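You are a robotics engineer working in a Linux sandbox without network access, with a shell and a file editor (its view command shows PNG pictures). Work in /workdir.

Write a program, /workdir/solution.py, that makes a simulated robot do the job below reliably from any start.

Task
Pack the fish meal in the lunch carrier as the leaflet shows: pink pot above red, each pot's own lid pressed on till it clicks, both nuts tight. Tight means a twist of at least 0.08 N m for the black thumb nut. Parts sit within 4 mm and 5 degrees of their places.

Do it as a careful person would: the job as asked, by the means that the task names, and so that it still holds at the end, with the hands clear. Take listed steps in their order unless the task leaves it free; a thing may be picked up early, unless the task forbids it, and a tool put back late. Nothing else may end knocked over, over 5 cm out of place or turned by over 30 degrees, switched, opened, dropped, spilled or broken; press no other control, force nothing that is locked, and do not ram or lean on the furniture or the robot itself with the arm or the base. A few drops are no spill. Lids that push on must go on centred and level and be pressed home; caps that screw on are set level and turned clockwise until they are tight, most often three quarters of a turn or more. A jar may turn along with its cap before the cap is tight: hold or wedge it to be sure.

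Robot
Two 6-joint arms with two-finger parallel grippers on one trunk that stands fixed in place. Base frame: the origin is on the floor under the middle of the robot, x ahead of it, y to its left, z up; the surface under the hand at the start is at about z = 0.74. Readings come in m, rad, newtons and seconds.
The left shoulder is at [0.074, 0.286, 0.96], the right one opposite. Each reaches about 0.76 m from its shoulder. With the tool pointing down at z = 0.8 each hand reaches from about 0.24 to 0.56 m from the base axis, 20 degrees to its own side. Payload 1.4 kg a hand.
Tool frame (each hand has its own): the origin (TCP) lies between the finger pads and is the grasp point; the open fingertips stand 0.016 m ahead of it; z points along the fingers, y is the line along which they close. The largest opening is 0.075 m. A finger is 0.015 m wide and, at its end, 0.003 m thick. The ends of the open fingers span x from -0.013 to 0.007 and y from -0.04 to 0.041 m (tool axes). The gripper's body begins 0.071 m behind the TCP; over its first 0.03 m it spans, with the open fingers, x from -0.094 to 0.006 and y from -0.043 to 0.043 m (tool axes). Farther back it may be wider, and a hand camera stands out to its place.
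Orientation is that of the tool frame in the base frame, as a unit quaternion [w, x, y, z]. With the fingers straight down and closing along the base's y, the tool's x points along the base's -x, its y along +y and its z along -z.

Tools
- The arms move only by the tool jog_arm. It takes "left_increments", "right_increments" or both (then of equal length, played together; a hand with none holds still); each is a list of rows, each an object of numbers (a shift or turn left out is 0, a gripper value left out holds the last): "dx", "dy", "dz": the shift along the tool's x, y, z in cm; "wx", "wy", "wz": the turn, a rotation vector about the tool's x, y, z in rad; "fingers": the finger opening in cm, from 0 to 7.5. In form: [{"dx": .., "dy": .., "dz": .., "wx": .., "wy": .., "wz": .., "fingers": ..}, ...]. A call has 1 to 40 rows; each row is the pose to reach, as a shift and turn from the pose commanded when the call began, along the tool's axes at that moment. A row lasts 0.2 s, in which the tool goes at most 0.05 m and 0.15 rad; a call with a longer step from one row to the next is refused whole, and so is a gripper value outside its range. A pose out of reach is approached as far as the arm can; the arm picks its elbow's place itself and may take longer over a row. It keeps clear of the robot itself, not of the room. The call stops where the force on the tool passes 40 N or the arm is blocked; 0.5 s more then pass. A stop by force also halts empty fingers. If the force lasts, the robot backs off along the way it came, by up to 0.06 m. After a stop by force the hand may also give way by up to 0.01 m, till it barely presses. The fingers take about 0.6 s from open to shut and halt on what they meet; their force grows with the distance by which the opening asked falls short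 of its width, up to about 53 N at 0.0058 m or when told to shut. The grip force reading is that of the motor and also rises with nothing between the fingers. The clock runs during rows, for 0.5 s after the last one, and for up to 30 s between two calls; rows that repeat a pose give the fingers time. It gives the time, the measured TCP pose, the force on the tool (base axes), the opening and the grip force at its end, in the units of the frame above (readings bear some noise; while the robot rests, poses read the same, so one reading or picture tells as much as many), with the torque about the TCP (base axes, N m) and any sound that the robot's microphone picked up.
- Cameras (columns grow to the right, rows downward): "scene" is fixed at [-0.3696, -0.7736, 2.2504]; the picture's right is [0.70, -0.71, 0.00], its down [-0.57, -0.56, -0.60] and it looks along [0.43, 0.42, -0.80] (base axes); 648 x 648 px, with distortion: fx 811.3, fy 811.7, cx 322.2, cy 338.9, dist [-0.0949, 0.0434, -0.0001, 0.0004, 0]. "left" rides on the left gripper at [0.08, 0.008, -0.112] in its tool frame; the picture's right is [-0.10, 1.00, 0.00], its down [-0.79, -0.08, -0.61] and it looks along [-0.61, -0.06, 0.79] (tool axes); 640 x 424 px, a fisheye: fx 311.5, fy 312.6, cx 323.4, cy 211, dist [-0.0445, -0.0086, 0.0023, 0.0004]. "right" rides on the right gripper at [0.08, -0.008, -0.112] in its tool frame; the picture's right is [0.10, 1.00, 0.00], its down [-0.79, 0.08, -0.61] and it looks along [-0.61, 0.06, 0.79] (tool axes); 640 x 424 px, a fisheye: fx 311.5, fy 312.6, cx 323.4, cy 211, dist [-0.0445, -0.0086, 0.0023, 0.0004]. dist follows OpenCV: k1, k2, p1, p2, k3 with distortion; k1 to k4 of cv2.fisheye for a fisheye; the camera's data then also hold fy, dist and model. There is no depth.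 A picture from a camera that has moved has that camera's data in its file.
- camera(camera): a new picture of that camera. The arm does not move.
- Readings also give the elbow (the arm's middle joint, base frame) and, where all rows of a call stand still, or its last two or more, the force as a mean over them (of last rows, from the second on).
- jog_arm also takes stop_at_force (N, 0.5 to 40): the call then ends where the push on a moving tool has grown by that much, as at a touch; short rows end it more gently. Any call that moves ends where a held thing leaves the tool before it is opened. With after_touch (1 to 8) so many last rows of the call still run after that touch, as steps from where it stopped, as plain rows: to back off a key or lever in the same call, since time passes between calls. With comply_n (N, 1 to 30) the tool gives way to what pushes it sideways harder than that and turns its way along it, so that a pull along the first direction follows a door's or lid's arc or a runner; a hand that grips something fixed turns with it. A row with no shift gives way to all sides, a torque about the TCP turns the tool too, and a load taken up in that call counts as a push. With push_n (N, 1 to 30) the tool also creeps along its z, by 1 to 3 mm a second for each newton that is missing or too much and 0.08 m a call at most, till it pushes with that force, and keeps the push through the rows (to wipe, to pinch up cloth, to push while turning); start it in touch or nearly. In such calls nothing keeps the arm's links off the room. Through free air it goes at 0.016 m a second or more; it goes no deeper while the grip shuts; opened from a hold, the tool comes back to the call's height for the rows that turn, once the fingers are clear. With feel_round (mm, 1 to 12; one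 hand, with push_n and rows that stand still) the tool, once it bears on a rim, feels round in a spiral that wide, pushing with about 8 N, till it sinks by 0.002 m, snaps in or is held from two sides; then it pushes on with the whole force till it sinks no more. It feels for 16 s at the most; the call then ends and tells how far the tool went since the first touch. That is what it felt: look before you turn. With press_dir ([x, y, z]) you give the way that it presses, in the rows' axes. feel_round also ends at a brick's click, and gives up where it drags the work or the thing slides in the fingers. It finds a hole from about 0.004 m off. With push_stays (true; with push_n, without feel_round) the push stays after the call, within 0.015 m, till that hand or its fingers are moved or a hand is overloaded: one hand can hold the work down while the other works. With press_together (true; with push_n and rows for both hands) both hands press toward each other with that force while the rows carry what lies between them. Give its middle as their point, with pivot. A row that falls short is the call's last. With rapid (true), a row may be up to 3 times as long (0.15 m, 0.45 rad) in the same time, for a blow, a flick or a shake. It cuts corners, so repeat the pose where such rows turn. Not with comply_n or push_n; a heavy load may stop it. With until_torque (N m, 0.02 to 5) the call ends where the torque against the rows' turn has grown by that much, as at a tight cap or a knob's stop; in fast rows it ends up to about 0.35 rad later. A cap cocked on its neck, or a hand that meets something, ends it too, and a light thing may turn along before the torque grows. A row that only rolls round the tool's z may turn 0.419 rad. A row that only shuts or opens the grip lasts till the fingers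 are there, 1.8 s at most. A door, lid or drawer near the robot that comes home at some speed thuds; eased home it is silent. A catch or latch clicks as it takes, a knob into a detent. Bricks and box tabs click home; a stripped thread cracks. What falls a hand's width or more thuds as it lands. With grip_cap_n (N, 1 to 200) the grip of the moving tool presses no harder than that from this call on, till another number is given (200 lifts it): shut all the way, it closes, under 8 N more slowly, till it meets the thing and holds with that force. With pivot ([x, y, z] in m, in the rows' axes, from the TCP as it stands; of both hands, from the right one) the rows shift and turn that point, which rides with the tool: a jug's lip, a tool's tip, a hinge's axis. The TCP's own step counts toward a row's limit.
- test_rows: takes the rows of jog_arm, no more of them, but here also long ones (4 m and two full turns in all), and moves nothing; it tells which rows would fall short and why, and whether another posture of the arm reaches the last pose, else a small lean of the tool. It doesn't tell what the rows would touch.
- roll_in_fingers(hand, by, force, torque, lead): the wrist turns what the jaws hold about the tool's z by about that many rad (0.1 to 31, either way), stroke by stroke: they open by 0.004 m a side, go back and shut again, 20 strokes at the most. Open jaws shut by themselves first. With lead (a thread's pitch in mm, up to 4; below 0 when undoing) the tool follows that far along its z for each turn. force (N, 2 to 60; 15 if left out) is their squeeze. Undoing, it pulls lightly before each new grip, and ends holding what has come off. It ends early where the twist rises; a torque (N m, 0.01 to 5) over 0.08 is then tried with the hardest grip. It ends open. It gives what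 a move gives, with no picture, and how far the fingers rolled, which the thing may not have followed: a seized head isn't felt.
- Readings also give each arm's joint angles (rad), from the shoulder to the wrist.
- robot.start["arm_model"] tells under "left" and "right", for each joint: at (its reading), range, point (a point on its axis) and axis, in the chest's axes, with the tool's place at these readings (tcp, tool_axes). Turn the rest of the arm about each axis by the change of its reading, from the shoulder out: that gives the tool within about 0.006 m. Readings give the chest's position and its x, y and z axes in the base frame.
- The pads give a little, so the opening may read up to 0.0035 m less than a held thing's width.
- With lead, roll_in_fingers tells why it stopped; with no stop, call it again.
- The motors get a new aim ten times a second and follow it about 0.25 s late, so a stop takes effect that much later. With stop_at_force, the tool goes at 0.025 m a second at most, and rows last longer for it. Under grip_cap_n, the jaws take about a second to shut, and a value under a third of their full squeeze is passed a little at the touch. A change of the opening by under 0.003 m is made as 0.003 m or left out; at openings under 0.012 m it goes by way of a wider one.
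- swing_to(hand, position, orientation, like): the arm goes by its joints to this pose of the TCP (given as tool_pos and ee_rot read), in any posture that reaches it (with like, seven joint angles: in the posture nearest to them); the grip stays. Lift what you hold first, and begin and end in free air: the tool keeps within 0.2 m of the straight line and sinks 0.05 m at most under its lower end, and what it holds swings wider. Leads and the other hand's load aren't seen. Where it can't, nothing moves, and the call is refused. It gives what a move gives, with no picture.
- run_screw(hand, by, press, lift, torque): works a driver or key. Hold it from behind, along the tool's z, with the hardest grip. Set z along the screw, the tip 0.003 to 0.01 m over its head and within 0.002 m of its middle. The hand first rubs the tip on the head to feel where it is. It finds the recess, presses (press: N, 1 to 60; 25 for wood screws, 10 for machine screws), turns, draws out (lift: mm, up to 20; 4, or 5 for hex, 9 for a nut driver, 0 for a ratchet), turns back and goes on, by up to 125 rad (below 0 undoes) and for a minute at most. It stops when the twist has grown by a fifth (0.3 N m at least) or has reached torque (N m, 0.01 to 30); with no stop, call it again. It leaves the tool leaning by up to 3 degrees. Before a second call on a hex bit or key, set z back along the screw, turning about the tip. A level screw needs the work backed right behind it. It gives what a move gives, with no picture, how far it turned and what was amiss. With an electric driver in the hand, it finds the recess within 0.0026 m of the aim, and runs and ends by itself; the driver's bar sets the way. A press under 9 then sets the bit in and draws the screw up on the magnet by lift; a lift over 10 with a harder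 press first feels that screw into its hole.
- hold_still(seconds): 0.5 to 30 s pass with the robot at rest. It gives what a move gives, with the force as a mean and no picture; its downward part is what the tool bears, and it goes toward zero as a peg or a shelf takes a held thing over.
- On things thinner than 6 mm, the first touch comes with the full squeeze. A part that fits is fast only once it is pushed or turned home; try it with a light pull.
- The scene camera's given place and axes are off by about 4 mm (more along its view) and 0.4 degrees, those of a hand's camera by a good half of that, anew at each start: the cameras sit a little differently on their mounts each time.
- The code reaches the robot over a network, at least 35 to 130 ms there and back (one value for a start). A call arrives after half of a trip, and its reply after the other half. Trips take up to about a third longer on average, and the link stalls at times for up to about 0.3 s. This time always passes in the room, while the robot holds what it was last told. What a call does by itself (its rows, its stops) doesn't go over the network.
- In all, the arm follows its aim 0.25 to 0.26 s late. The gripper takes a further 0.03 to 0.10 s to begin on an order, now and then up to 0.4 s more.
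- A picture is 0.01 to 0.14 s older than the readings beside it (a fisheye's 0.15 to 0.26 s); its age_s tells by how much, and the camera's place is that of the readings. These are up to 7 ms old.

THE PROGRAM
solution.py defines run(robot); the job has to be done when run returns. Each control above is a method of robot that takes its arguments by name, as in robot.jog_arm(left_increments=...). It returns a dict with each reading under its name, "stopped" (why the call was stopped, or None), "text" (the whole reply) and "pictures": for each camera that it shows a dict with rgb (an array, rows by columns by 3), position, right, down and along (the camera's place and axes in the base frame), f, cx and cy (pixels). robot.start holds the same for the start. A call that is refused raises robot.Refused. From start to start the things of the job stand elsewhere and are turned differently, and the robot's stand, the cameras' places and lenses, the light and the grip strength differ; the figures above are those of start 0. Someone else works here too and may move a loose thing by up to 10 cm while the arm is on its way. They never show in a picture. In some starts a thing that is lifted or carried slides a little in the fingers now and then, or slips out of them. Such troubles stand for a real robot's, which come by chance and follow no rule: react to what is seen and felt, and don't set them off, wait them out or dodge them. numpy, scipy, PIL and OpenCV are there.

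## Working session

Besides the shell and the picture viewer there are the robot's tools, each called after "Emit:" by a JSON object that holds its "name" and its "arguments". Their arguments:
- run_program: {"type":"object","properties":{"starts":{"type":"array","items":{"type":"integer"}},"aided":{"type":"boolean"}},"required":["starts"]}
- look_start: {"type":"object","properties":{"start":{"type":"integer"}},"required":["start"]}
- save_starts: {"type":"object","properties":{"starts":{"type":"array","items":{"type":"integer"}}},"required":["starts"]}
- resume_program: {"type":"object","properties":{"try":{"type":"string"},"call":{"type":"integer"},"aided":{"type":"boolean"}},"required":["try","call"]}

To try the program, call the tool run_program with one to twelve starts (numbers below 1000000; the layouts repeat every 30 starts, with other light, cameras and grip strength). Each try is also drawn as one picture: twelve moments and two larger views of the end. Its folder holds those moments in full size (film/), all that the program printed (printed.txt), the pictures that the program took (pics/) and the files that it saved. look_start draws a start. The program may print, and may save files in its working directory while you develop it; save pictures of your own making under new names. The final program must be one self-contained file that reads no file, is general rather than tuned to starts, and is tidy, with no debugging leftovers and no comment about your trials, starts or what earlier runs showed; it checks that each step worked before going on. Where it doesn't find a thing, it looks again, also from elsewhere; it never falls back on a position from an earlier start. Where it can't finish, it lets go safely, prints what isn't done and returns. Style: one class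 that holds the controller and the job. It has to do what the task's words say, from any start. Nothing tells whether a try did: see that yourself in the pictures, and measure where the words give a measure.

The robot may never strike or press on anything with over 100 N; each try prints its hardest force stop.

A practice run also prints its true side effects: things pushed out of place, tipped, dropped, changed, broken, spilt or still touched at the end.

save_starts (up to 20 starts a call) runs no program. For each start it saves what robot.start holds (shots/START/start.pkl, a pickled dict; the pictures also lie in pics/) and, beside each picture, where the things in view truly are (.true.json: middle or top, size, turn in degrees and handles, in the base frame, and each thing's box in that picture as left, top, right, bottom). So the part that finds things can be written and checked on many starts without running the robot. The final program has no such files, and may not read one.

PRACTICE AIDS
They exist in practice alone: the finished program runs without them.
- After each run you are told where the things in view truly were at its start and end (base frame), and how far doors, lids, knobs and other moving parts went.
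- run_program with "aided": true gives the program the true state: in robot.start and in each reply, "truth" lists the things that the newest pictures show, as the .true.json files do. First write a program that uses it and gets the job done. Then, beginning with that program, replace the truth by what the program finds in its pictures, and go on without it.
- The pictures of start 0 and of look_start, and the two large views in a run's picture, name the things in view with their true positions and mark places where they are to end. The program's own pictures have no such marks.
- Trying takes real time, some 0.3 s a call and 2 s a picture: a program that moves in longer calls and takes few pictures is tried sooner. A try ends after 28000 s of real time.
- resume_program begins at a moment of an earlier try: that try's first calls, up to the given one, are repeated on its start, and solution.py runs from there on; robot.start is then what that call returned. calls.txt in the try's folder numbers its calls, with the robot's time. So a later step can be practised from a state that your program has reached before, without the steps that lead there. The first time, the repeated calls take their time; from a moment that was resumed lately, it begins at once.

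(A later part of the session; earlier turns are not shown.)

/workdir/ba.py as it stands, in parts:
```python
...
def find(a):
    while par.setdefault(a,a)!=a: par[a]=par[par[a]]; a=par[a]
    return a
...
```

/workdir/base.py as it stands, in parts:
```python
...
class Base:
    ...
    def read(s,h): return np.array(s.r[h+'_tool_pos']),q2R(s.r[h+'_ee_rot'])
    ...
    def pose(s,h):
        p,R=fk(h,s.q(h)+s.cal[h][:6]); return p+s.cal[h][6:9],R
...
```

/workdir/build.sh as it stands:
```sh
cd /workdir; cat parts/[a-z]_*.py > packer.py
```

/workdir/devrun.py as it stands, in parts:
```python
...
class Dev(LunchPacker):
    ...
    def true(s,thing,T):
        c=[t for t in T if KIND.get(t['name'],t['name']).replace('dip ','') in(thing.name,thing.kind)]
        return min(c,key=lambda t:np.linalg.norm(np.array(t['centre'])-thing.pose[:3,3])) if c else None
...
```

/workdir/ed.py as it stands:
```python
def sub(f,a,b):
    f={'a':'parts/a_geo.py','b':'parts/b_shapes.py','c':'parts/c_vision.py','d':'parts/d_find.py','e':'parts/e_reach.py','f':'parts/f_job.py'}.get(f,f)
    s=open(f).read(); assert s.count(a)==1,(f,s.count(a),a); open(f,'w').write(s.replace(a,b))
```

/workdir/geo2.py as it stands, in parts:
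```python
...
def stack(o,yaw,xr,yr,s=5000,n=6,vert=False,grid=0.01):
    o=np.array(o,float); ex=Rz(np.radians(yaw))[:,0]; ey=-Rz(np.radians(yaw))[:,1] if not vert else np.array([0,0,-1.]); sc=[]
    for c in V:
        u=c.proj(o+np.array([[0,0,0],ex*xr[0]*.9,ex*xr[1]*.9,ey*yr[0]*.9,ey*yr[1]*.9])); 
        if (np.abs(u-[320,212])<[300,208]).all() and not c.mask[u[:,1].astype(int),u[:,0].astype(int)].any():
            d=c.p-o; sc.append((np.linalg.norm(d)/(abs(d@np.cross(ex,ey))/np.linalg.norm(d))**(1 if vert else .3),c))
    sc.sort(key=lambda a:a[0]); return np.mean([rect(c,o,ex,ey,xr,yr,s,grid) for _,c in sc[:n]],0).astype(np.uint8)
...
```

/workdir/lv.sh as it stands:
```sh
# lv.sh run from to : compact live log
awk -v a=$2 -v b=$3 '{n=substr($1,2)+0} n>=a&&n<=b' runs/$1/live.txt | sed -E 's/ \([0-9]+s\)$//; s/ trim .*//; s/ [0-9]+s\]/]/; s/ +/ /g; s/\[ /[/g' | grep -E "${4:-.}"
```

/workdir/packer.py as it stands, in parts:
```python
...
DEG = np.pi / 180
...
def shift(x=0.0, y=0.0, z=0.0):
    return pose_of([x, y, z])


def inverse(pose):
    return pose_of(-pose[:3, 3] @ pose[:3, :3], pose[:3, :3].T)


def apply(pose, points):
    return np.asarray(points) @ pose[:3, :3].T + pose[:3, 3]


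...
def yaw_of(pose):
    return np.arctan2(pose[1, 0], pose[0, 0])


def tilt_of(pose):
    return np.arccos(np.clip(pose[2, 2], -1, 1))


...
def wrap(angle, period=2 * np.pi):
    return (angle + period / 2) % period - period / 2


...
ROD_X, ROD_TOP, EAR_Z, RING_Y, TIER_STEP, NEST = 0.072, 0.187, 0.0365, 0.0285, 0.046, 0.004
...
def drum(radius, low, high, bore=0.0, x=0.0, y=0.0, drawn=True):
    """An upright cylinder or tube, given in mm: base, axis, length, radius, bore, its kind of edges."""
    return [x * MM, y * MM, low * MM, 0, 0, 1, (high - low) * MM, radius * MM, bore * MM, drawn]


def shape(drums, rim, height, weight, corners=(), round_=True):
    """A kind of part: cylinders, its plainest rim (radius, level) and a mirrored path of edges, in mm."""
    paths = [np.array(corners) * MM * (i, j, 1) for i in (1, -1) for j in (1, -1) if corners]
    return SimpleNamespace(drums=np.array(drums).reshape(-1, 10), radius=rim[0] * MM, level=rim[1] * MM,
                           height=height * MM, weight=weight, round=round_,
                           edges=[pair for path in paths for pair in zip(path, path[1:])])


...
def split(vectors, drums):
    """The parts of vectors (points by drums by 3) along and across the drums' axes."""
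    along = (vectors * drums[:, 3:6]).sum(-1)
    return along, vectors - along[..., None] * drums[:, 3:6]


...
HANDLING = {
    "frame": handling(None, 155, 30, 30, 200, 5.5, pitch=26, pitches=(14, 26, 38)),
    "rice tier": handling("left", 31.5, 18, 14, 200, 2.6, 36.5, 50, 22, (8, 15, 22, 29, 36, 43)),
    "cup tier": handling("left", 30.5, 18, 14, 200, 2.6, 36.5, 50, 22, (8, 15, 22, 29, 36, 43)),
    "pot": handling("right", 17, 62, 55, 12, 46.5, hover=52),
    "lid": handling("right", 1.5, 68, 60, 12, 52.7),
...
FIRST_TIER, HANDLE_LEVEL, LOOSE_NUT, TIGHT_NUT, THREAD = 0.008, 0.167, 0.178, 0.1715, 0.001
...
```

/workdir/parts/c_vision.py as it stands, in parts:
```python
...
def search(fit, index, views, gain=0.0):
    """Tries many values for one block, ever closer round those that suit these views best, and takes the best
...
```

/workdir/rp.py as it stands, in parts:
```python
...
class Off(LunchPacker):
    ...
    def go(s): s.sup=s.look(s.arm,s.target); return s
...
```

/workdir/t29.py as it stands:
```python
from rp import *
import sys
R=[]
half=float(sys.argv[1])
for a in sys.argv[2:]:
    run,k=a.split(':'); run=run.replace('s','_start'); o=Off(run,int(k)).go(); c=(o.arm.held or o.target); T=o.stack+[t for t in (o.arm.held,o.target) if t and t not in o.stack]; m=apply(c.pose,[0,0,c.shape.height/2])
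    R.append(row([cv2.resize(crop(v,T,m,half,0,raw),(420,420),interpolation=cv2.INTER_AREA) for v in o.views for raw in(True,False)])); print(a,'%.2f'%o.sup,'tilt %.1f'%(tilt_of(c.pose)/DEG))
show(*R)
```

View /workdir/tmp/v.png

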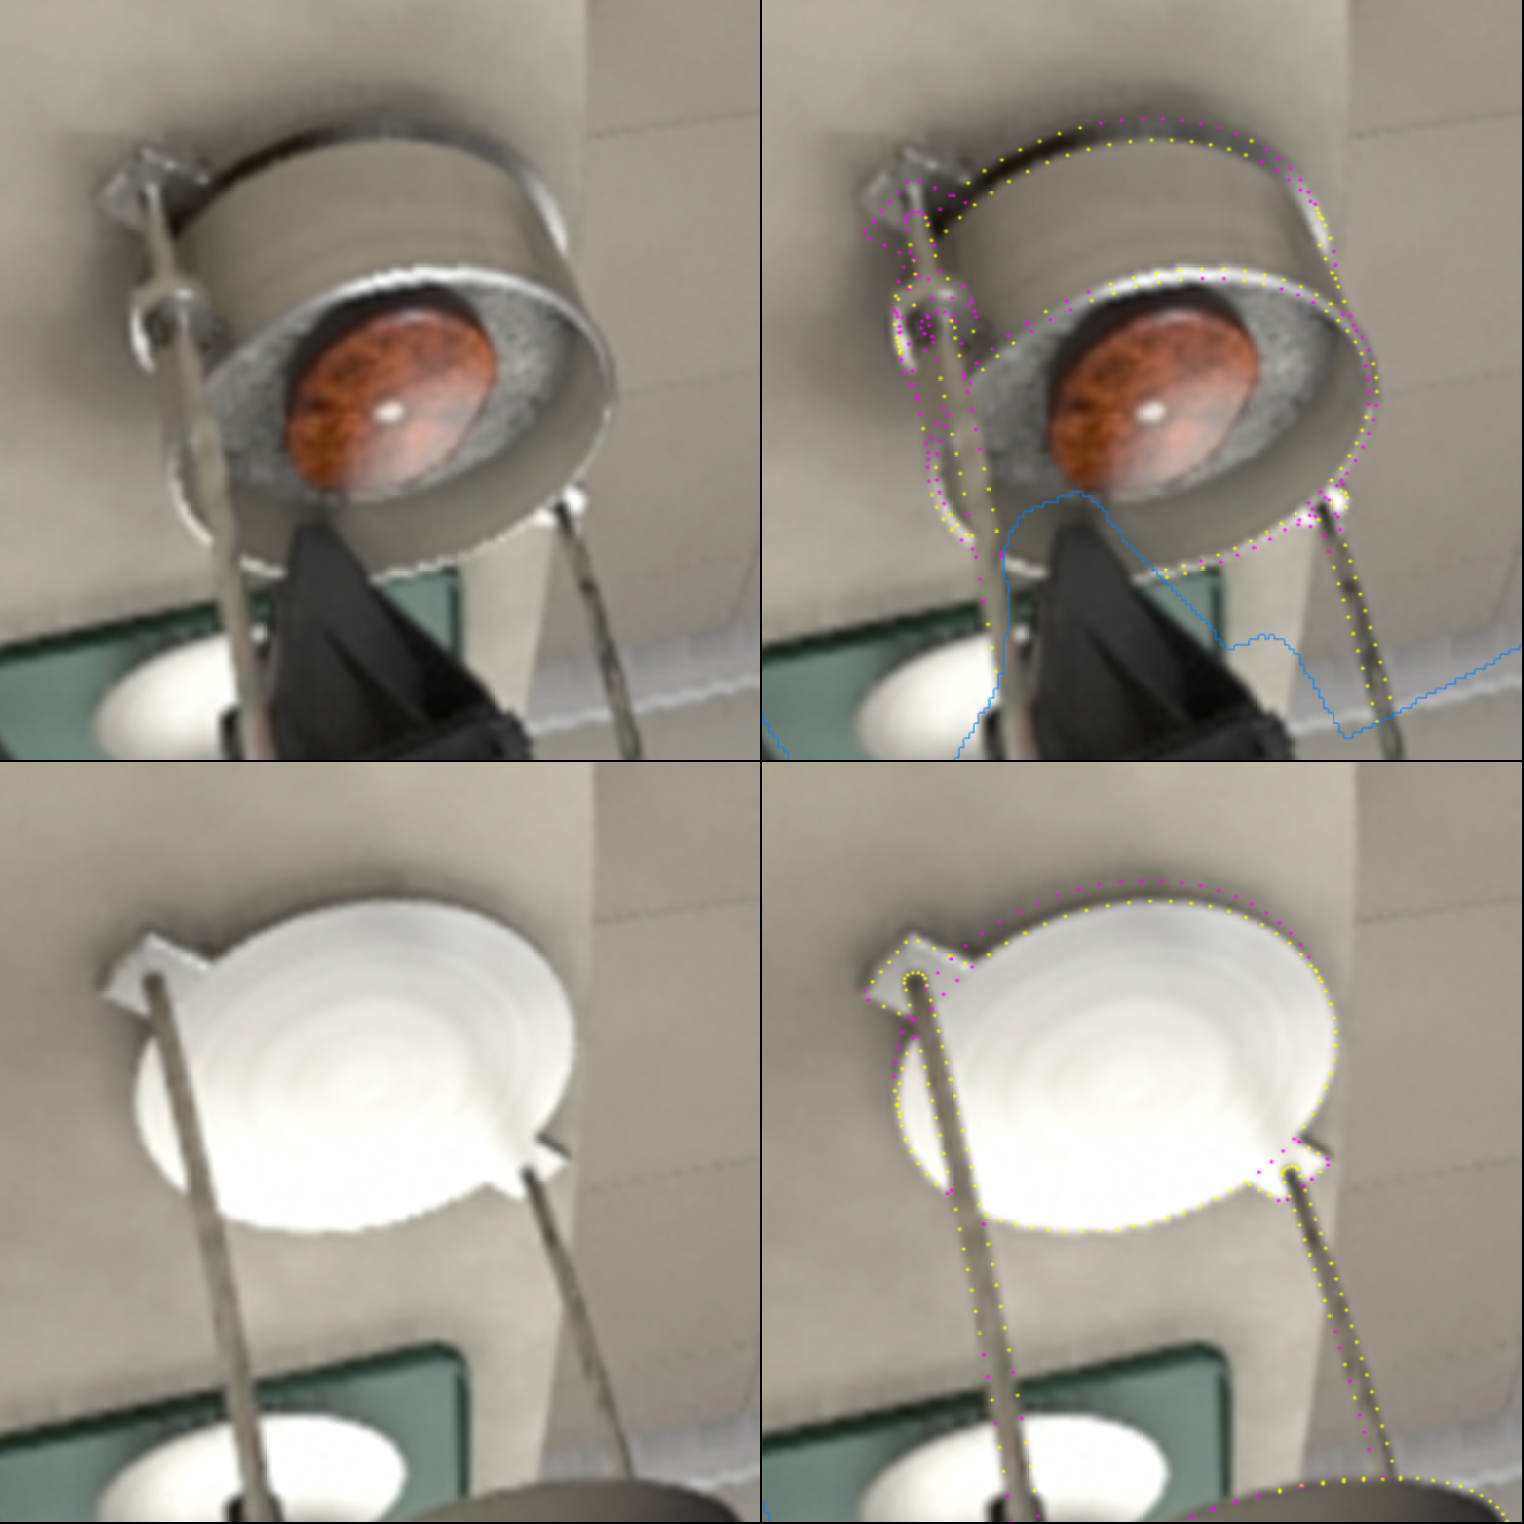

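```bash
cd /workdir && cat ed.py; cat > t38.py <<'E'
"""replays the looks that decide 'seated' (held and after release)"""
from rp import *
import sys,re
def rel(t,seat):
    d=inverse(seat.base.pose@seat.offset)@t.pose; return d
for run in sorted(d.split('/')[1] for p in sys.argv[2:] for d in glob.glob(f'runs/{p}*')):
    L=open(f'runs/{run}/live.txt').read().split('\n'); print(run); last=None
    for i,l in enumerate(L):
        m=re.search(r'look . #(\d+) (.*?) sup',l)
        if not m: continue
        mm=re.search(r'miss \[(.*?)\] side',l)
        if mm and 'steer' in L[i-1] and float(mm[1].split()[2])<9: kind='held'
        elif not mm and last=='held' and 'steer' in L[i-1]: kind='free'
        else: last=None; continue
        last=kind; o=Off(run,int(m[1])); t=o.arm.held or o.target
        if not re.search(sys.argv[1],t.name): continue
        o.go(); f=o.stack[0]
        if 'tier' in t.kind: base,off=f,shift(z=.008+.046*sum('tier' in x.kind for x in o.stack))
        elif t.kind=='handle': base,off=f,shift(z=HANDLE_LEVEL)
        elif t.kind=='nut': base,off=f,shift(.072*np.sign(apply(inverse(f.pose),t.pose[:3,3])[0]),0,LOOSE_NUT)
        elif t.kind=='cover': base,off=[x for x in o.stack if 'tier' in x.kind][-1],shift(z=.046)
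        elif t.kind=='pot': base=[x for x in o.stack if 'tier' in x.kind][-1]; off=shift(0,RING_Y*np.sign(apply(inverse(base.pose),t.pose[:3,3])[1]),NEST)
        else: base,off=[x for x in o.stack if x.kind=='pot' and x.colour==t.colour][0],shift(z=.026)
        d=inverse(base.pose@off)@t.pose; e=HANDLING[t.kind].entry
        tr=lambda x:devrun.Dev.true(None,x,o.T); a,b=tr(t),tr(f)
        print(f'  #{m[1]:3s} {kind} {t.name:10s} sup {o.sup:.2f} frame z {f.pose[2,3]*1e3:.1f} tilt {tilt_of(f.pose)/DEG:.1f} | rel',apply(d,[0,0,e])*1e3-[0,0,e*1e3],f'tilt {tilt_of(d)/DEG:.1f} yaw {0 if t.shape.round else wrap(yaw_of(d),np.pi)/DEG:.1f} | true z {a and round(a["centre"][2]*1e3)} tilt {a and a["tilt"]}')
E
python3 - <<'E'
from ed import sub
sub('b','''"frame": shape([drum(63, 0, 8)] + [drum(2.65, *ends, x=x) for x in (-72, 72) for ends in ((8, 178), (178, 186.5))],
''','''"frame": shape([drum(63, 7.9, 8), drum(62.8, 0, 7.9, drawn=False)]
                   + [drum(2.65, *ends, x=x) for x in (-72, 72) for ends in ((8, 178), (178, 186.5))],
''')
E
sh build.sh; time python3 t38.py 'tier' 021 | cut -c1-150
```

```text
def sub(f,a,b):
    f={'a':'parts/a_geo.py','b':'parts/b_shapes.py','c':'parts/c_vision.py','d':'parts/d_find.py','e':'parts/e_reach.py','f':'parts/f_job.py'}.get(f,f)
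    s=open(f).read(); assert s.count(a)==1,(f,s.count(a),a); open(f,'w').write(s.replace(a,b))
021_start0
  #41  held rice tier  sup 0.37 frame z 742.9 tilt 0.6 | rel [0.93 0.64 0.55] tilt 0.6 yaw -0.2 | true z 773 tilt 0
  #43  free rice tier  sup 0.38 frame z 747.4 tilt 0.6 | rel [-2.26  1.11 -4.48] tilt 0.6 yaw -0.3 | true z 773 tilt 0
  #59  held cup tier   sup 0.37 frame z 742.8 tilt 0.6 | rel [-0.05 -0.65  0.77] tilt 0.5 yaw 0.5 | true z 820 tilt 1
  #61  free cup tier   sup 0.40 frame z 743.0 tilt 0.5 | rel [-0.25  0.06  0.44] tilt 0.5 yaw 0.1 | true z 819 tilt 0
  #145 held cup tier   sup 0.37 frame z 742.3 tilt 0.3 | rel [0.56 0.17 1.78] tilt 1.4 yaw -0.6 | true z 866 tilt 1
  #147 free cup tier   sup 0.40 frame z 741.1 tilt 0.6 | rel [-0.06  0.98  2.13] tilt 0.8 yaw -0.9 | true z 865 tilt 0
021_start1
  #41  held rice tier  sup 0.37 frame z 744.2 tilt 0.5 | rel [ 1.3   1.11 -0.11] tilt 0.1 yaw 0.4 | true z 773 tilt 0
  #51  held rice tier  sup 0.34 frame z 748.3 tilt 0.6 | rel [ 3.37 -0.44 -3.88] tilt 0.2 yaw 0.5 | true z 773 tilt 0
  #67  held rice tier  sup 0.38 frame z 744.1 tilt 1.0 | rel [ 1.15 -0.51  0.19] tilt 0.6 yaw -0.2 | true z 773 tilt 0
  #77  held rice tier  sup 0.34 frame z 746.9 tilt 1.3 | rel [ 2.9  -0.75 -2.96] tilt 1.0 yaw 0.1 | true z 773 tilt 0
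  #99  held rice tier  sup 0.30 frame z 751.4 tilt 0.1 | rel [ 0.01  1.   -6.69] tilt 0.3 yaw 0.2 | true z 773 tilt 0
  #101 free rice tier  sup 0.31 frame z 751.0 tilt 0.9 | rel [-0.7  -0.52 -8.18] tilt 0.3 yaw -0.1 | true z 773 tilt 0
  #124 held rice tier  sup 0.36 frame z 743.6 tilt 0.5 | rel [1.37 0.09 0.34] tilt 0.4 yaw 0.2 | true z 773 tilt 0
  #134 held rice tier  sup 0.33 frame z 746.2 tilt 1.8 | rel [ 2.46 -0.78 -2.2 ] tilt 1.6 yaw 0.5 | true z 773 tilt 0
  #148 held rice tier  sup 0.34 frame z 746.3 tilt 1.7 | rel [ 2.56  0.33 -2.62] tilt 1.4 yaw 0.8 | true z 773 tilt 0
  #158 held rice tier  sup 0.31 frame z 746.8 tilt 0.6 | rel [ 2.44 -1.39 -3.11] tilt 0.2 yaw -0.2 | true z 773 tilt 0
  #186 held rice tier  sup 0.36 frame z 742.7 tilt 0.6 | rel [0.53 1.3  0.5 ] tilt 0.4 yaw 0.1 | true z 773 tilt 0
  #188 free rice tier  sup 0.37 frame z 751.5 tilt 0.2 | rel [-0.72  1.81 -7.1 ] tilt 0.1 yaw -0.7 | true z 773 tilt 0
  #202 held cup tier   sup 0.37 frame z 743.3 tilt 0.9 | rel [ 0.59 -0.89  3.81] tilt 1.1 yaw 1.2 | true z 823 tilt 1
  #214 held cup tier   sup 0.36 frame z 744.3 tilt 0.7 | rel [ 0.79 -0.58  3.46] tilt 0.7 yaw 0.4 | true z 823 tilt 1
  #228 held cup tier   sup 0.38 frame z 743.3 tilt 0.8 | rel [ 0.72 -0.11  2.09] tilt 1.2 yaw 0.4 | true z 821 tilt 1
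  #230 free cup tier   sup 0.42 frame z 741.4 tilt 0.5 | rel [0.49 0.32 2.37] tilt 0.3 yaw 0.4 | true z 819 tilt 0
  #326 held cup tier   sup 0.38 frame z 742.5 tilt 0.4 | rel [ 0.36 -0.12  0.9 ] tilt 0.2 yaw -0.3 | true z 865 tilt 0
  #328 free cup tier   sup 0.41 frame z 742.4 tilt 0.1 | rel [0.24 0.17 1.13] tilt 0.3 yaw -0.5 | true z 865 tilt 0
021_start12
  #41  held rice tier  sup 0.32 frame z 746.5 tilt 0.6 | rel [-3.08 -0.02 -3.86] tilt 0.1 yaw -0.1 | true z 773 tilt 0
  #43  free rice tier  sup 0.34 frame z 749.6 tilt 0.4 | rel [ 0.93 -0.96 -7.3 ] tilt 0.1 yaw 0.1 | true z 773 tilt 0
  #57  held cup tier   sup 0.39 frame z 741.5 tilt 0.1 | rel [ 0.85 -0.71  0.41] tilt 0.5 yaw 0.3 | true z 819 tilt 0
  #59  free cup tier   sup 0.37 frame z 741.0 tilt 0.7 | rel [ 1.29 -1.17  1.77] tilt 0.7 yaw 0.2 | true z 819 tilt 0
  #145 held cup tier   sup 0.33 frame z 742.4 tilt 0.7 | rel [-0.73 -0.54  1.11] tilt 1.4 yaw 0.2 | true z 867 tilt 2
  #147 free cup tier   sup 0.35 frame z 742.0 tilt 0.9 | rel [-0.48 -1.72  0.37] tilt 0.5 yaw 0.1 | true z 865 tilt 0
021_start2
  #41  held rice tier  sup 0.40 frame z 742.0 tilt 0.4 | rel [-1.44  0.58  0.01] tilt 0.2 yaw 0.2 | true z 773 tilt 0
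  #57  held rice tier  sup 0.39 frame z 742.2 tilt 0.3 | rel [-1.2  0.   0.7] tilt 0.1 yaw 0.1 | true z 773 tilt 0
  #67  held rice tier  sup 0.39 frame z 742.0 tilt 0.1 | rel [-0.81  0.14  0.74] tilt 0.2 yaw -0.5 | true z 773 tilt 0
  #83  held rice tier  sup 0.39 frame z 742.3 tilt 0.2 | rel [-0.01  0.4   0.38] tilt 0.3 yaw 0.0 | true z 773 tilt 0
  #85  free rice tier  sup 0.38 frame z 749.3 tilt 0.6 | rel [ 1.36 -0.33 -7.31] tilt 0.7 yaw -0.2 | true z 773 tilt 0
  #105 held cup tier   sup 0.38 frame z 741.4 tilt 0.2 | rel [-0.56  0.62  0.48] tilt 0.1 yaw 0.7 | true z 819 tilt 0
  #107 free cup tier   sup 0.44 frame z 741.2 tilt 0.5 | rel [-0.27  1.32  0.98] tilt 0.2 yaw 0.9 | true z 819 tilt 0
  #128 held cup tier   sup 0.39 frame z 741.6 tilt 0.3 | rel [0.81 0.18 0.37] tilt 0.5 yaw 0.7 | true z 819 tilt 0
  #130 free cup tier   sup 0.39 frame z 743.2 tilt 0.2 | rel [ 1.33  0.47 -0.47] tilt 0.5 yaw 0.5 | true z 819 tilt 0
  #153 held cup tier   sup 0.34 frame z 740.1 tilt 0.4 | rel [-0.69 -0.01  2.42] tilt 1.3 yaw 0.5 | true z 820 tilt 1
  #155 free cup tier   sup 0.40 frame z 740.5 tilt 0.3 | rel [-0.08 -0.17  1.75] tilt 0.4 yaw 0.4 | true z 819 tilt 0
021_start3
  #39  held rice tier  sup 0.36 frame z 749.5 tilt 0.6 | rel [-2.48 -0.24 -4.45] tilt 0.6 yaw -0.0 | true z 773 tilt 0
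  #41  free rice tier  sup 0.36 frame z 752.6 tilt 0.6 | rel [ 0.88 -0.99 -7.91] tilt 0.4 yaw -0.2 | true z 773 tilt 0
  #57  held cup tier   sup 0.34 frame z 745.9 tilt 0.9 | rel [-0.97  0.16  0.24] tilt 0.8 yaw 0.4 | true z 820 tilt 1
  #59  free cup tier   sup 0.43 frame z 745.1 tilt 0.9 | rel [-0.4  -0.54  0.51] tilt 0.5 yaw -0.0 | true z 819 tilt 0
  #143 held cup tier   sup 0.36 frame z 744.1 tilt 0.5 | rel [-0.61 -0.73  0.19] tilt 0.3 yaw -0.1 | true z 865 tilt 0
  #145 free cup tier   sup 0.42 frame z 744.1 tilt 0.8 | rel [ 1.09 -2.3   0.58] tilt 0.4 yaw 0.1 | true z 865 tilt 0
021_start9
  #35  held rice tier  sup 0.39 frame z 742.9 tilt 1.0 | rel [-1.25 -1.06  0.32] tilt 0.3 yaw 0.0 | true z 773 tilt 0
  #51  held rice tier  sup 0.40 frame z 743.1 tilt 1.3 | rel [-0.92 -1.17  0.61] tilt 0.7 yaw 0.3 | true z 773 tilt 0
  #67  held rice tier  sup 0.38 frame z 742.5 tilt 0.9 | rel [-0.14 -0.96  0.47] tilt 0.5 yaw -0.1 | true z 773 tilt 0
  #69  free rice tier  sup 0.39 frame z 750.1 tilt 1.1 | rel [ 1.03 -1.75 -7.09] tilt 1.0 yaw -0.3 | true z 773 tilt 0
  #89  held cup tier   sup 0.37 frame z 742.6 tilt 0.4 | rel [ 0.79 -0.07 -0.06] tilt 0.1 yaw 0.7 | true z 819 tilt 0
  #91  free cup tier   sup 0.40 frame z 742.6 tilt 0.4 | rel [ 1.32 -0.72  0.65] tilt 0.1 yaw 0.3 | true z 819 tilt 0
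  #185 held cup tier   sup 0.34 frame z 741.8 tilt 0.8 | rel [-0.47 -0.84  0.34] tilt 0.9 yaw -0.1 | true z 865 tilt 0
  #187 free cup tier   sup 0.40 frame z 742.6 tilt 0.3 | rel [ 1.29 -2.41 -0.38] tilt 0.2 yaw -0.4 | true z 865 tilt 0
  #204 held cup tier   sup 0.35 frame z 742.4 tilt 0.7 | rel [-0.03 -0.97  1.98] tilt 1.4 yaw 0.1 | true z 867 tilt 2
  #206 free cup tier   sup 0.42 frame z 742.0 tilt 1.0 | rel [ 0.92 -1.96  1.59] tilt 0.3 yaw -0.7 | true z 865 tilt 0
  #227 held cup tier   sup 0.35 frame z 742.9 tilt 0.8 | rel [-0.    0.31  0.85] tilt 0.9 yaw 0.0 | true z 866 tilt 1
  #229 free cup tier   sup 0.40 frame z 742.9 tilt 0.7 | rel [2.03 0.2  0.9 ] tilt 0.2 yaw -0.3 | true z 865 tilt 0
real	0m39.377s
user	1m3.866s
sys	0m1.276s
```

```bash
cd /workdir && python3 t38.py 'cover|handle|nut' 021 | cut -c1-150; python3 t38.py 'pot|lid' 021 > tmp/o.txt; python3 - <<'E'
import re,numpy as np,collections
S=collections.defaultdict(list)
for l in open('/workdir/tmp/o.txt'):
    m=re.search(r'(held|free) \w+ (\w+).*rel \[(.*)\] tilt (\S+)',l)
    if m: v=np.array(m[3].split(),float); S[m[1],m[2]].append([np.hypot(*v[:2]),v[2],float(m[4])])
for k,v in S.items(): print(k,len(v),np.round(np.percentile(v,[0,50,90,100],axis=0).T,1).tolist())
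E
```

```text
021_start0
  #242 held cover      sup 0.31 frame z 745.0 tilt 0.6 | rel [-1.72 -0.64 -4.6 ] tilt 1.0 yaw 0.0 | true z 896 tilt 0
  #244 free cover      sup 0.55 frame z 746.5 tilt 0.8 | rel [-0.88 -0.39 -3.35] tilt 2.0 yaw 0.0 | true z 896 tilt 0
  #264 held handle     sup 0.32 frame z 745.5 tilt 1.8 | rel [-0.52  0.55  2.67] tilt 1.8 yaw 1.0 | true z 932 tilt 0
  #280 held handle     sup 0.32 frame z 743.5 tilt 2.0 | rel [-1.05  1.01  0.78] tilt 2.3 yaw -0.3 | true z 928 tilt 0
  #282 free handle     sup 0.32 frame z 740.7 tilt 1.5 | rel [-0.77 -2.09  1.65] tilt 0.5 yaw 0.1 | true z 928 tilt 0
  #298 held black nut  sup 0.34 frame z 739.4 tilt 1.3 | rel [ 0.52  1.04 -1.13] tilt 1.5 yaw 0.0 | true z 925 tilt 0
  #300 free black nut  sup 0.42 frame z 739.6 tilt 0.6 | rel [-0.61 -0.78 -0.08] tilt 1.3 yaw 0.0 | true z 925 tilt 0
  #370 held black nut  sup 0.33 frame z 739.7 tilt 1.7 | rel [ 0.01 -2.81  3.58] tilt 1.9 yaw 0.0 | true z 925 tilt 0
  #380 held black nut  sup 0.34 frame z 740.3 tilt 1.8 | rel [-2.39 -0.5  -0.13] tilt 1.9 yaw 0.0 | true z 925 tilt 0
  #382 free black nut  sup 0.47 frame z 741.7 tilt 0.8 | rel [-1.1   0.34  0.29] tilt 1.8 yaw 0.0 | true z 925 tilt 0
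021_start1
  #412 held cover      sup 0.33 frame z 745.6 tilt 0.3 | rel [-0.78  0.11 -3.49] tilt 0.2 yaw 0.0 | true z 896 tilt 0
  #414 free cover      sup 0.58 frame z 745.9 tilt 0.4 | rel [-0.32 -0.18 -2.94] tilt 0.5 yaw 0.0 | true z 896 tilt 0
  #428 held handle     sup 0.34 frame z 743.8 tilt 1.2 | rel [-0.07  0.53  0.6 ] tilt 2.4 yaw -0.8 | true z 929 tilt 1
  #430 free handle     sup 0.32 frame z 744.8 tilt 0.9 | rel [ 1.29 -1.96 -0.21] tilt 1.0 yaw -0.6 | true z 928 tilt 0
021_start12
  #242 held cover      sup 0.31 frame z 743.5 tilt 0.5 | rel [-0.87 -0.12 -3.61] tilt 0.7 yaw 0.0 | true z 896 tilt 0
  #244 free cover      sup 0.56 frame z 745.2 tilt 0.3 | rel [-0.52 -0.04 -3.33] tilt 0.6 yaw 0.0 | true z 896 tilt 0
  #258 held handle     sup 0.31 frame z 741.5 tilt 1.1 | rel [ 1.08 -0.38 -0.6 ] tilt 0.9 yaw -0.4 | true z 929 tilt 1
  #260 free handle     sup 0.30 frame z 742.6 tilt 0.9 | rel [ 0.7   0.66 -0.68] tilt 0.3 yaw 0.1 | true z 928 tilt 0
021_start2
021_start3
  #237 held cover      sup 0.30 frame z 746.6 tilt 0.3 | rel [-0.21 -0.47 -2.76] tilt 0.5 yaw 0.0 | true z 897 tilt 1
  #239 free cover      sup 0.60 frame z 744.1 tilt 1.1 | rel [ 0.71 -1.71 -1.31] tilt 0.5 yaw 0.0 | true z 896 tilt 0
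  #259 held handle     sup 0.33 frame z 743.5 tilt 2.0 | rel [-0.18 -0.53 -0.14] tilt 2.1 yaw -0.6 | true z 930 tilt 2
  #261 free handle     sup 0.36 frame z 742.2 tilt 1.1 | rel [ 0.03 -0.74  0.16] tilt 3.0 yaw -0.5 | true z 929 tilt 3
  #281 held black nut  sup 0.35 frame z 742.3 tilt 1.2 | rel [-0.54  0.64  0.3 ] tilt 1.3 yaw 0.0 | true z 925 tilt 0
  #283 free black nut  sup 0.55 frame z 742.4 tilt 0.9 | rel [-0.01  5.2  -0.53] tilt 2.1 yaw 0.0 | true z 925 tilt 0
021_start9
('held', 'pot') 20 [[0.2, 0.9, 1.4, 1.5], [-0.5, 0.1, 0.6, 0.7], [0.3, 0.7, 1.0, 1.3]]
('free', 'pot') 20 [[0.2, 0.9, 1.3, 1.5], [-0.4, -0.1, 0.0, 0.1], [0.1, 0.4, 0.6, 0.6]]
('held', 'lid') 22 [[0.1, 0.7, 1.1, 1.5], [0.5, 1.1, 2.6, 2.9], [0.3, 1.0, 2.0, 2.3]]
('free', 'lid') 20 [[0.0, 0.7, 1.2, 4.3], [0.4, 1.0, 1.6, 4.4], [0.1, 0.5, 1.2, 5.0]]
```

```bash
cd /workdir && python3 t29.py 0.08 021s0:244 021s0:246 021s1:414
```

```text
021s0:244 0.55 tilt 1.5
021s0:246 0.44 tilt 1.2
021s1:414 0.58 tilt 0.6
```

View /workdir/tmp/v.png

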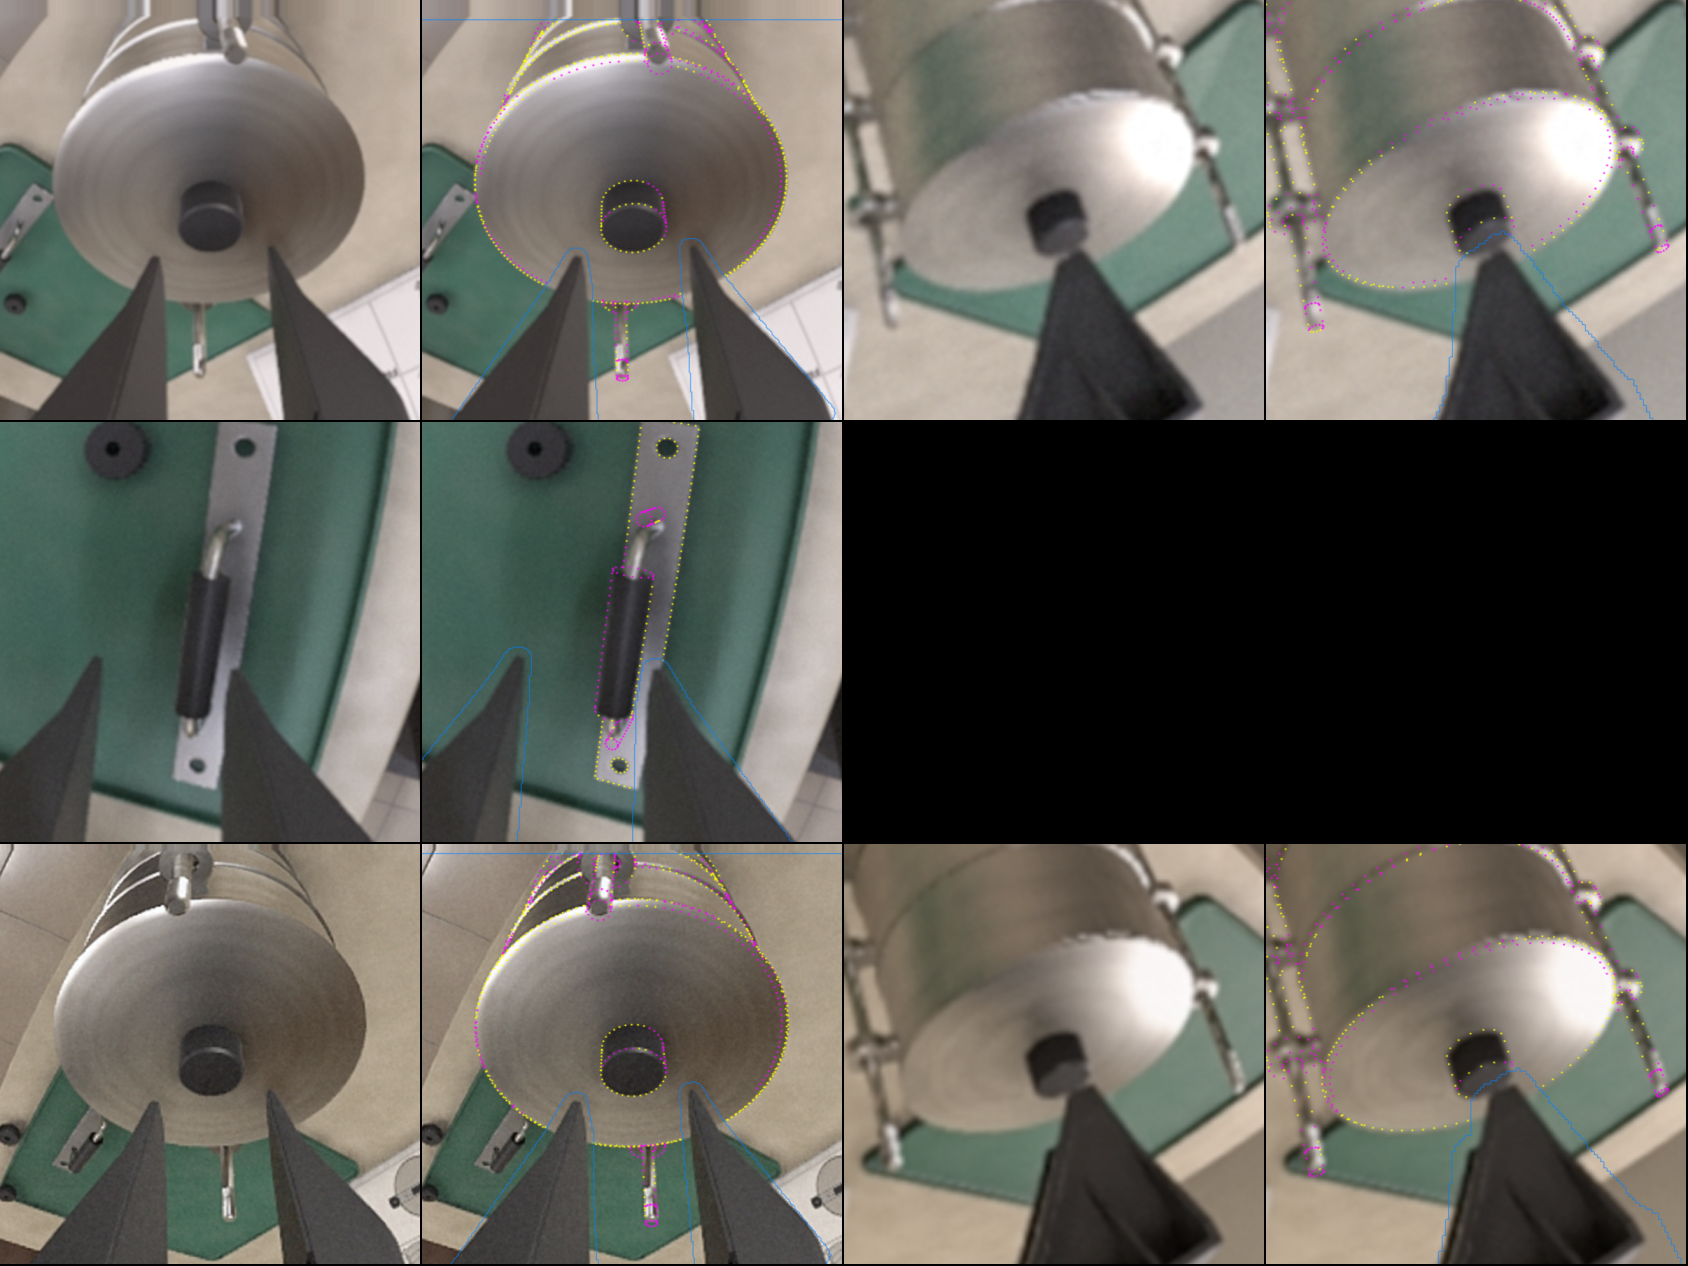

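```bash
cd /workdir && python3 - <<'E'
import re,glob,numpy as np
for f in sorted(glob.glob('runs/0[12]*/live.txt')):
    for l in open(f):
        m=re.search(r'look (\w) #(\d+) (.*?) sup.*held ([\d.]+) \[(.*?)\] \[(.*?)\]',l)
        if m:
            a=np.array(m[5].split(),float); b=np.array(m[6].split(),float)
            if np.linalg.norm(a)>4.5 or np.linalg.norm(b)>4.5 or float(m[4])<.25: print(f.split('/')[1],m[2],m[3],m[4],a,b,l[l.find('rel'):][:36].strip())
        if 'left the tool' in l or 'thud' in l: print(f,l[:140])
E
grep -h "Trying again" runs/019*/live.txt runs/02*/live.txt | sed 's/.*again: //' | sort | uniq -c; sh lv.sh 021_start2 700 760 'plan|STEP|Try|look' | cut -c1-160
```

```text
019_start12 20 - 0.50 [-0.5 -0.8 -4.6] [-0.3  0.8 -0.5] 
019_start9 21 - 0.57 [-3.9 -0.3  3. ] [ 0.4 -1.1  1.2] 
runs/019_start9/live.txt [1006 874s]  * jog_arm stopped in row 5 (right hand): the held thing left the tool; the commanded pose is now the measured one ['stopped in 
runs/019_start9/live.txt [1006 874s] Trying again: stopped in row 5 (right hand): the held thing left the tool; the commanded pose is now the measured one

020_start12 25 yellow pot 0.53 [-0.5  0.2  0.3] [-0.4 -8.5  0.1] rel [ 0.1 -0.4  0.9] htilt 8 (5s)
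020_start12 27 yellow pot 0.37 [-3.6  0.3  1.4] [ 0.3  6.6 -0.1] rel [ 3.4  3.  -0.9] htilt 1 (5s)
020_start12 33 yellow pot 0.58 [ 6.1 -0.4 -4.6] [-0.3  3.2  0.1] rel [0.4 1.1 1.2] htilt 3 (5s)
021_start0 20 - 0.46 [ 5.  -0.5  0.1] [-0.4  2.8 -0.1] 
runs/021_start0/live.txt [1940 2363s]  * jog_arm stopped in row 3 (left hand): the held thing left the tool; the commanded pose is now the measured one ['stopped in 
runs/021_start0/live.txt [1940 2363s] Trying again: stopped in row 3 (left hand): the held thing left the tool; the commanded pose is now the measured one

021_start12 21 - 0.46 [ 4.6 -0.2 -0.2] [ 0.2  1.6 -0.1] 
021_start2 21 - 0.56 [-9.1 -0.9  5.2] [ 2.  -1.8  3.6] 
021_start2 139 frame 0.42 [ 9.  -1.3 13.7] [ 1.2  3.6 -1.4] rel [ 0.9  0.2 -0.3] htilt 4 (4s)
021_start2 141 frame 0.42 [ 2.  -2.7  5.6] [ 3.1 -0.6 -0.4] rel [ 0.5 -0.4 -0.5] htilt 3 (4s)
021_start9 75 frame 0.42 [2.2 0.3 4.5] [ 0.1 -0.3  1.1] rel [ 1.4  1.2 -2.6] htilt 1 (5s)
021_start9 149 yellow pot 0.54 [-0.3 -0.1  4.7] [ 0.5  3.1 -0.2] rel [ 0.2 -0.6  0.7] htilt 4 (4s)
021_start9 266 - 0.54 [ 2.1  4.  -3.4] [ 0.1  1.6 -0.7] 
      1 stopped in row 3 (left hand): the held thing left the tool; the commanded pose is now the measured one
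      1 stopped in row 5 (right hand): the held thing left the tool; the commanded pose is now the measured one
      1 the black nut does not sit in its place
      8 the black nut is not where it was
      4 the cup tier does not sit in its place
      4 the green pot is not where it was
      1 the handle does not sit in its place
      2 the pink lid does not sit in its place
     28 the red pot is not where it was
      6 the rice tier does not go in
      1 the rice tier does not sit in its place
      1 the yellow pot is not where it was
[704] look l #153 frame sup 0.32 moved [0.6 -2. 0.1] -0.9 z 741.0 tilt 0.4 | held 0.38 [-0.5 1.3 -0.9] [-1.2 0.1 0.4] tilt 1.2 miss [0.5 0.4 1.8] side 1.2 || T 
[713] look l #155 cup tier sup 0.40 moved [-0.4 0.9 -0.7] -0.6 z 796.3 tilt 0.5 || T [7.1 2.3 2.3] tilt 0
[713] STEP 5 fit_part pot yellow real 1114
[715] plan yellow pot right [767. -257.] None
[715] plan yellow pot right [767. -257.] FETCH None
[716] plan yellow pot right [767. -257.] FETCH cost 2.4 pitch 51 hd 0 -> -30
[717] plan green pot right [616. -238.] FETCH cost 0.2 pitch 21 hd 50 -> -30
[720] look r #157 green pot sup 0.46 moved [1.5 1.4 3. ] 0.0 z 746.4 tilt 0.5 || T [8. 1. 2.4] tilt 0
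[724] look r #158 green pot sup 0.08 moved [3.4 -2.1 0.2] -0.1 z 746.6 tilt 0.8 || T [-4.6 -68.9 2.6] tilt 0
[724] Trying again: the green pot is not where it was
[727] plan yellow pot right [767. -257.] None
[727] plan yellow pot right [767. -257.] FETCH None
[728] plan yellow pot right [767. -257.] FETCH cost 2.4 pitch 51 hd 0 -> -30
[729] plan green pot right [621. -239.] FETCH cost 0.3 pitch 21 hd 40 -> -30
[732] look r #159 green pot sup 0.09 moved [4.1 -2.6 0.6] -0.0 z 747.2 tilt 1.3 || T [-0.7 -71.6 3.2] tilt 0
[732] Trying again: the green pot is not where it was
```

```bash
cd /workdir && sh lv.sh 019_start9 985 1060 | cut -c1-190; sh lv.sh 021_start2 600 660 | cut -c1-220 | head -30
```

```text
[986] plan yellow pot right [516. -77.] cost 0.5 pitch 27 hd 30 -> 46
[989] look r #267 yellow pot sup 0.73 moved [-0.1 2. 1.9] -0.0 z 744.2 tilt 0.4
[991] home 2 calls [0.6 -1. 0.9] [-0.1 -0.3 0. ]
[992] look r #268 yellow pot sup 0.68 moved [-1. 1.5 0.2] -0.0 z 744.4 tilt 0.5
[996] steer 4 calls True [0.2 -0.2 2.2] [0.2 -0.2 -0.4] F [0.4 0.8 -0.2]
[1001] home 5 calls [0.1 0.3 -0.6] [0.2 0.1 0.1]
[1002] look r #269 yellow pot sup 0.67 moved [0.2 -1.2 0.1] 0.0 z 744.5 tilt 0.6
[1003] grip 46.9 force 11.7
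[1005] look r #270 - sup 0.67 | held 0.67 [0. 1.6 -0.2] [0. 0. -0.] tilt 1.1
[1006] * jog_arm stopped in row 5 (right hand): the held thing left the tool; the commanded pose is now the measured one ['stopped in row 5 (right hand): the held thing left the tool; the co
[1006] Trying again: stopped in row 5 (right hand): the held thing left the tool; the commanded pose is now the measured one
[1028] plan yellow pot right [501. -71.] cost 0.5 pitch 27 hd 40 -> 46
[1031] look r #279 yellow pot sup 0.70 moved [2.4 5.3 1.7] -0.0 z 744.6 tilt 0.7
[1033] home 2 calls [0.2 0.1 1.2] [0.2 0. 0.1]
[1034] look r #280 yellow pot sup 0.68 moved [-0.6 1.4 -0.2] -0.0 z 744.5 tilt 0.6
[1038] steer 4 calls True [-0.6 -1.4 1. ] [-0.4 0.2 -0.2] F [-3.7 -1.6 -0.6]
[1039] home 1 calls [-0.4 0.8 0.5] [-0.2 0. -0.1]
[1040] look r #281 yellow pot sup 0.67 moved [-0.1 0. 0.2] 0.0 z 744.6 tilt 0.6
[1041] grip 46.9 force 14.5
[1043] look r #282 - sup 0.65 | held 0.65 [1.5 1.2 -0.6] [0. 0.4 0.1] tilt 1.2
[1046] look r #283 cup tier sup 0.50 moved [-0.2 5. 2.6] -0.1 z 798.3 tilt 1.0 | held 0.64 [-0.5 0.1 0.7] [-0. -0. -0.] tilt 0.2 miss [0. -1.7 56.8] side 1.7 || T [8.8 -1.3 4.3] tilt 0
[1048] home 2 calls [-0.2 -0.4 -0.5] [-0.2 0.4 0.1]
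[1050] look r #285 cup tier sup 0.48 moved [1.7 -1.1 0. ] -0.3 z 798.3 tilt 1.3 | held 0.62 [0.4 -0.1 -0.5] [0.1 0.1 -0. ] tilt 0.5 miss [-1.6 -0.2 18.6] side 1.6 || T [9.6 -2.1 4.3] tilt 0
[1055] home 5 calls [-0.1 -0.4 -0.8] [-0.2 0. -0.2]
[1057] look r #287 cup tier sup 0.45 moved [0.1 -0.4 -1.3] -0.6 z 798.6 tilt 1.1 | held 0.61 [0.1 -0. -0.2] [0. -0.1 -0. ] tilt 0.2 miss [0. -0.8 13.1] side 0.8 || T [9.4 -1.9 4.6] tilt 0
[1060] home 3 calls [0.2 0. 0.6] [0. -0. 0.1]
[605] steer 5 calls True [1.3 0.1 -1.3] [0.3 -0. -0.1] F [0.9 -1.6 -0.5]
[607] look l #130 cup tier sup 0.39 moved [0.7 1. 0.5] 0.1 z 796.7 tilt 0.3 || T [7.3 2.1 2.7] tilt 0
[607] Trying again: the cup tier does not sit in its place
[611] plan cup tier left [338. 1.] cost 0.0 pitch 22 hd -57 -> -58
[615] look l #132 cup tier sup 0.40 moved [0.1 -0.8 -1.2] -0.3 z 795.6 tilt 0.3 || T [7.4 1.4 1.6] tilt 0
[616] home 1 calls [0.5 0.1 2.7] [-0. -0.3 0.3]
[618] look l #134 cup tier sup 0.39 moved [0.3 0.4 -0.5] 0.3 z 795.1 tilt 0.3 || T [7.7 1.7 1.1] tilt 0
[623] steer 5 calls True [0.9 -0.4 2.3] [-0.1 0.3 -0.1] F [-1.4 1.3 0.7]
[627] home 4 calls [0.5 0.5 0.1] [0.2 -0.2 -0.1]
[629] look l #136 cup tier sup 0.39 moved [-0.8 -0.5 1.2] -0.3 z 796.3 tilt 0.2 || T [6.8 1.2 2.3] tilt 0
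[630] grip 2.5 force 54.2
[632] look l #138 - sup 0.40 | held 0.40 [0.4 0.2 0.4] [-0.1 -0.2 -1. ] tilt 0.4
[635] look l #139 frame sup 0.37 moved [-0.6 -1. -0.4] 0.7 z 741.8 tilt 0.3 | held 0.42 [9. -1.3 13.7] [1.2 3.6 -1.4] tilt 4.3 miss [-1. 3.7 129.3] side 2.7 || T [6.5 -0.1 2.3] tilt 0 rel [0.9 0.2 -0.3] htilt 4
[638] home 3 calls [-0.1 0.6 -1.3] [0.1 0.1 0.2]
[641] steer 3 calls True [-0.5 0.5 -0.9] [-0.1 -0.2 -0.1] F [1.6 -2.3 -0.6]
[642] home 1 calls [-1. 0.3 0.2] [-0. -0.2 0.1]
[644] look l #141 frame sup 0.34 moved [0.3 0.6 -0.1] -0.4 z 741.7 tilt 0.3 | held 0.42 [2. -2.7 5.6] [3.1 -0.6 -0.4] tilt 2.8 miss [-2.7 -2. 103. ] side 2.2 || T [6.7 0.5 2.2] tilt 0 rel [0.5 -0.4 -0.5] htilt 3
[646] home 2 calls [-0. -0. 0.2] [-0.2 -0.1 0.3]
[647] steer 1 calls True [0.1 -0. 0.3] [-0.2 -0.1 0.3] F [-0.8 1.4 -3.1]
[648] home 1 calls [0.1 -0. 0.3] [-0.2 -0.1 0.3]
[650] look l #143 frame sup 0.34 moved [-0.2 0.1 -0.5] -0.2 z 741.3 tilt 0.0 | held 0.41 [0.1 -0.2 -0.1] [0.2 0. 0. ] tilt 0.3 miss [0.8 -0.8 104.3] side 1.2 || T [6.1 1. 1.8] tilt 0 rel [0.8 -0.6 0.8] htilt 0
[651] steer 1 calls True [0.9 -1.3 2.6] [-0.2 0. 0.2] F [-0.7 3.1 -3.3]
[653] home 2 calls [-0.3 -0.2 0.3] [0. 0.1 -0.2]
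[655] look l #145 frame sup 0.34 moved [0.9 -0.8 0.4] -0.1 z 741.7 tilt 0.4 | held 0.42 [0. -0. 0.1] [0.1 -0. 0. ] tilt 0.2 miss [-1.3 2. 100.2] side 2.4 || T [7. -0.5 2.2] tilt 0 rel [-0.2 0.3 -0.3] htilt 0
[660] home 5 calls [-0.1 0.3 -1.6] [0.2 0.1 -0.1]
```

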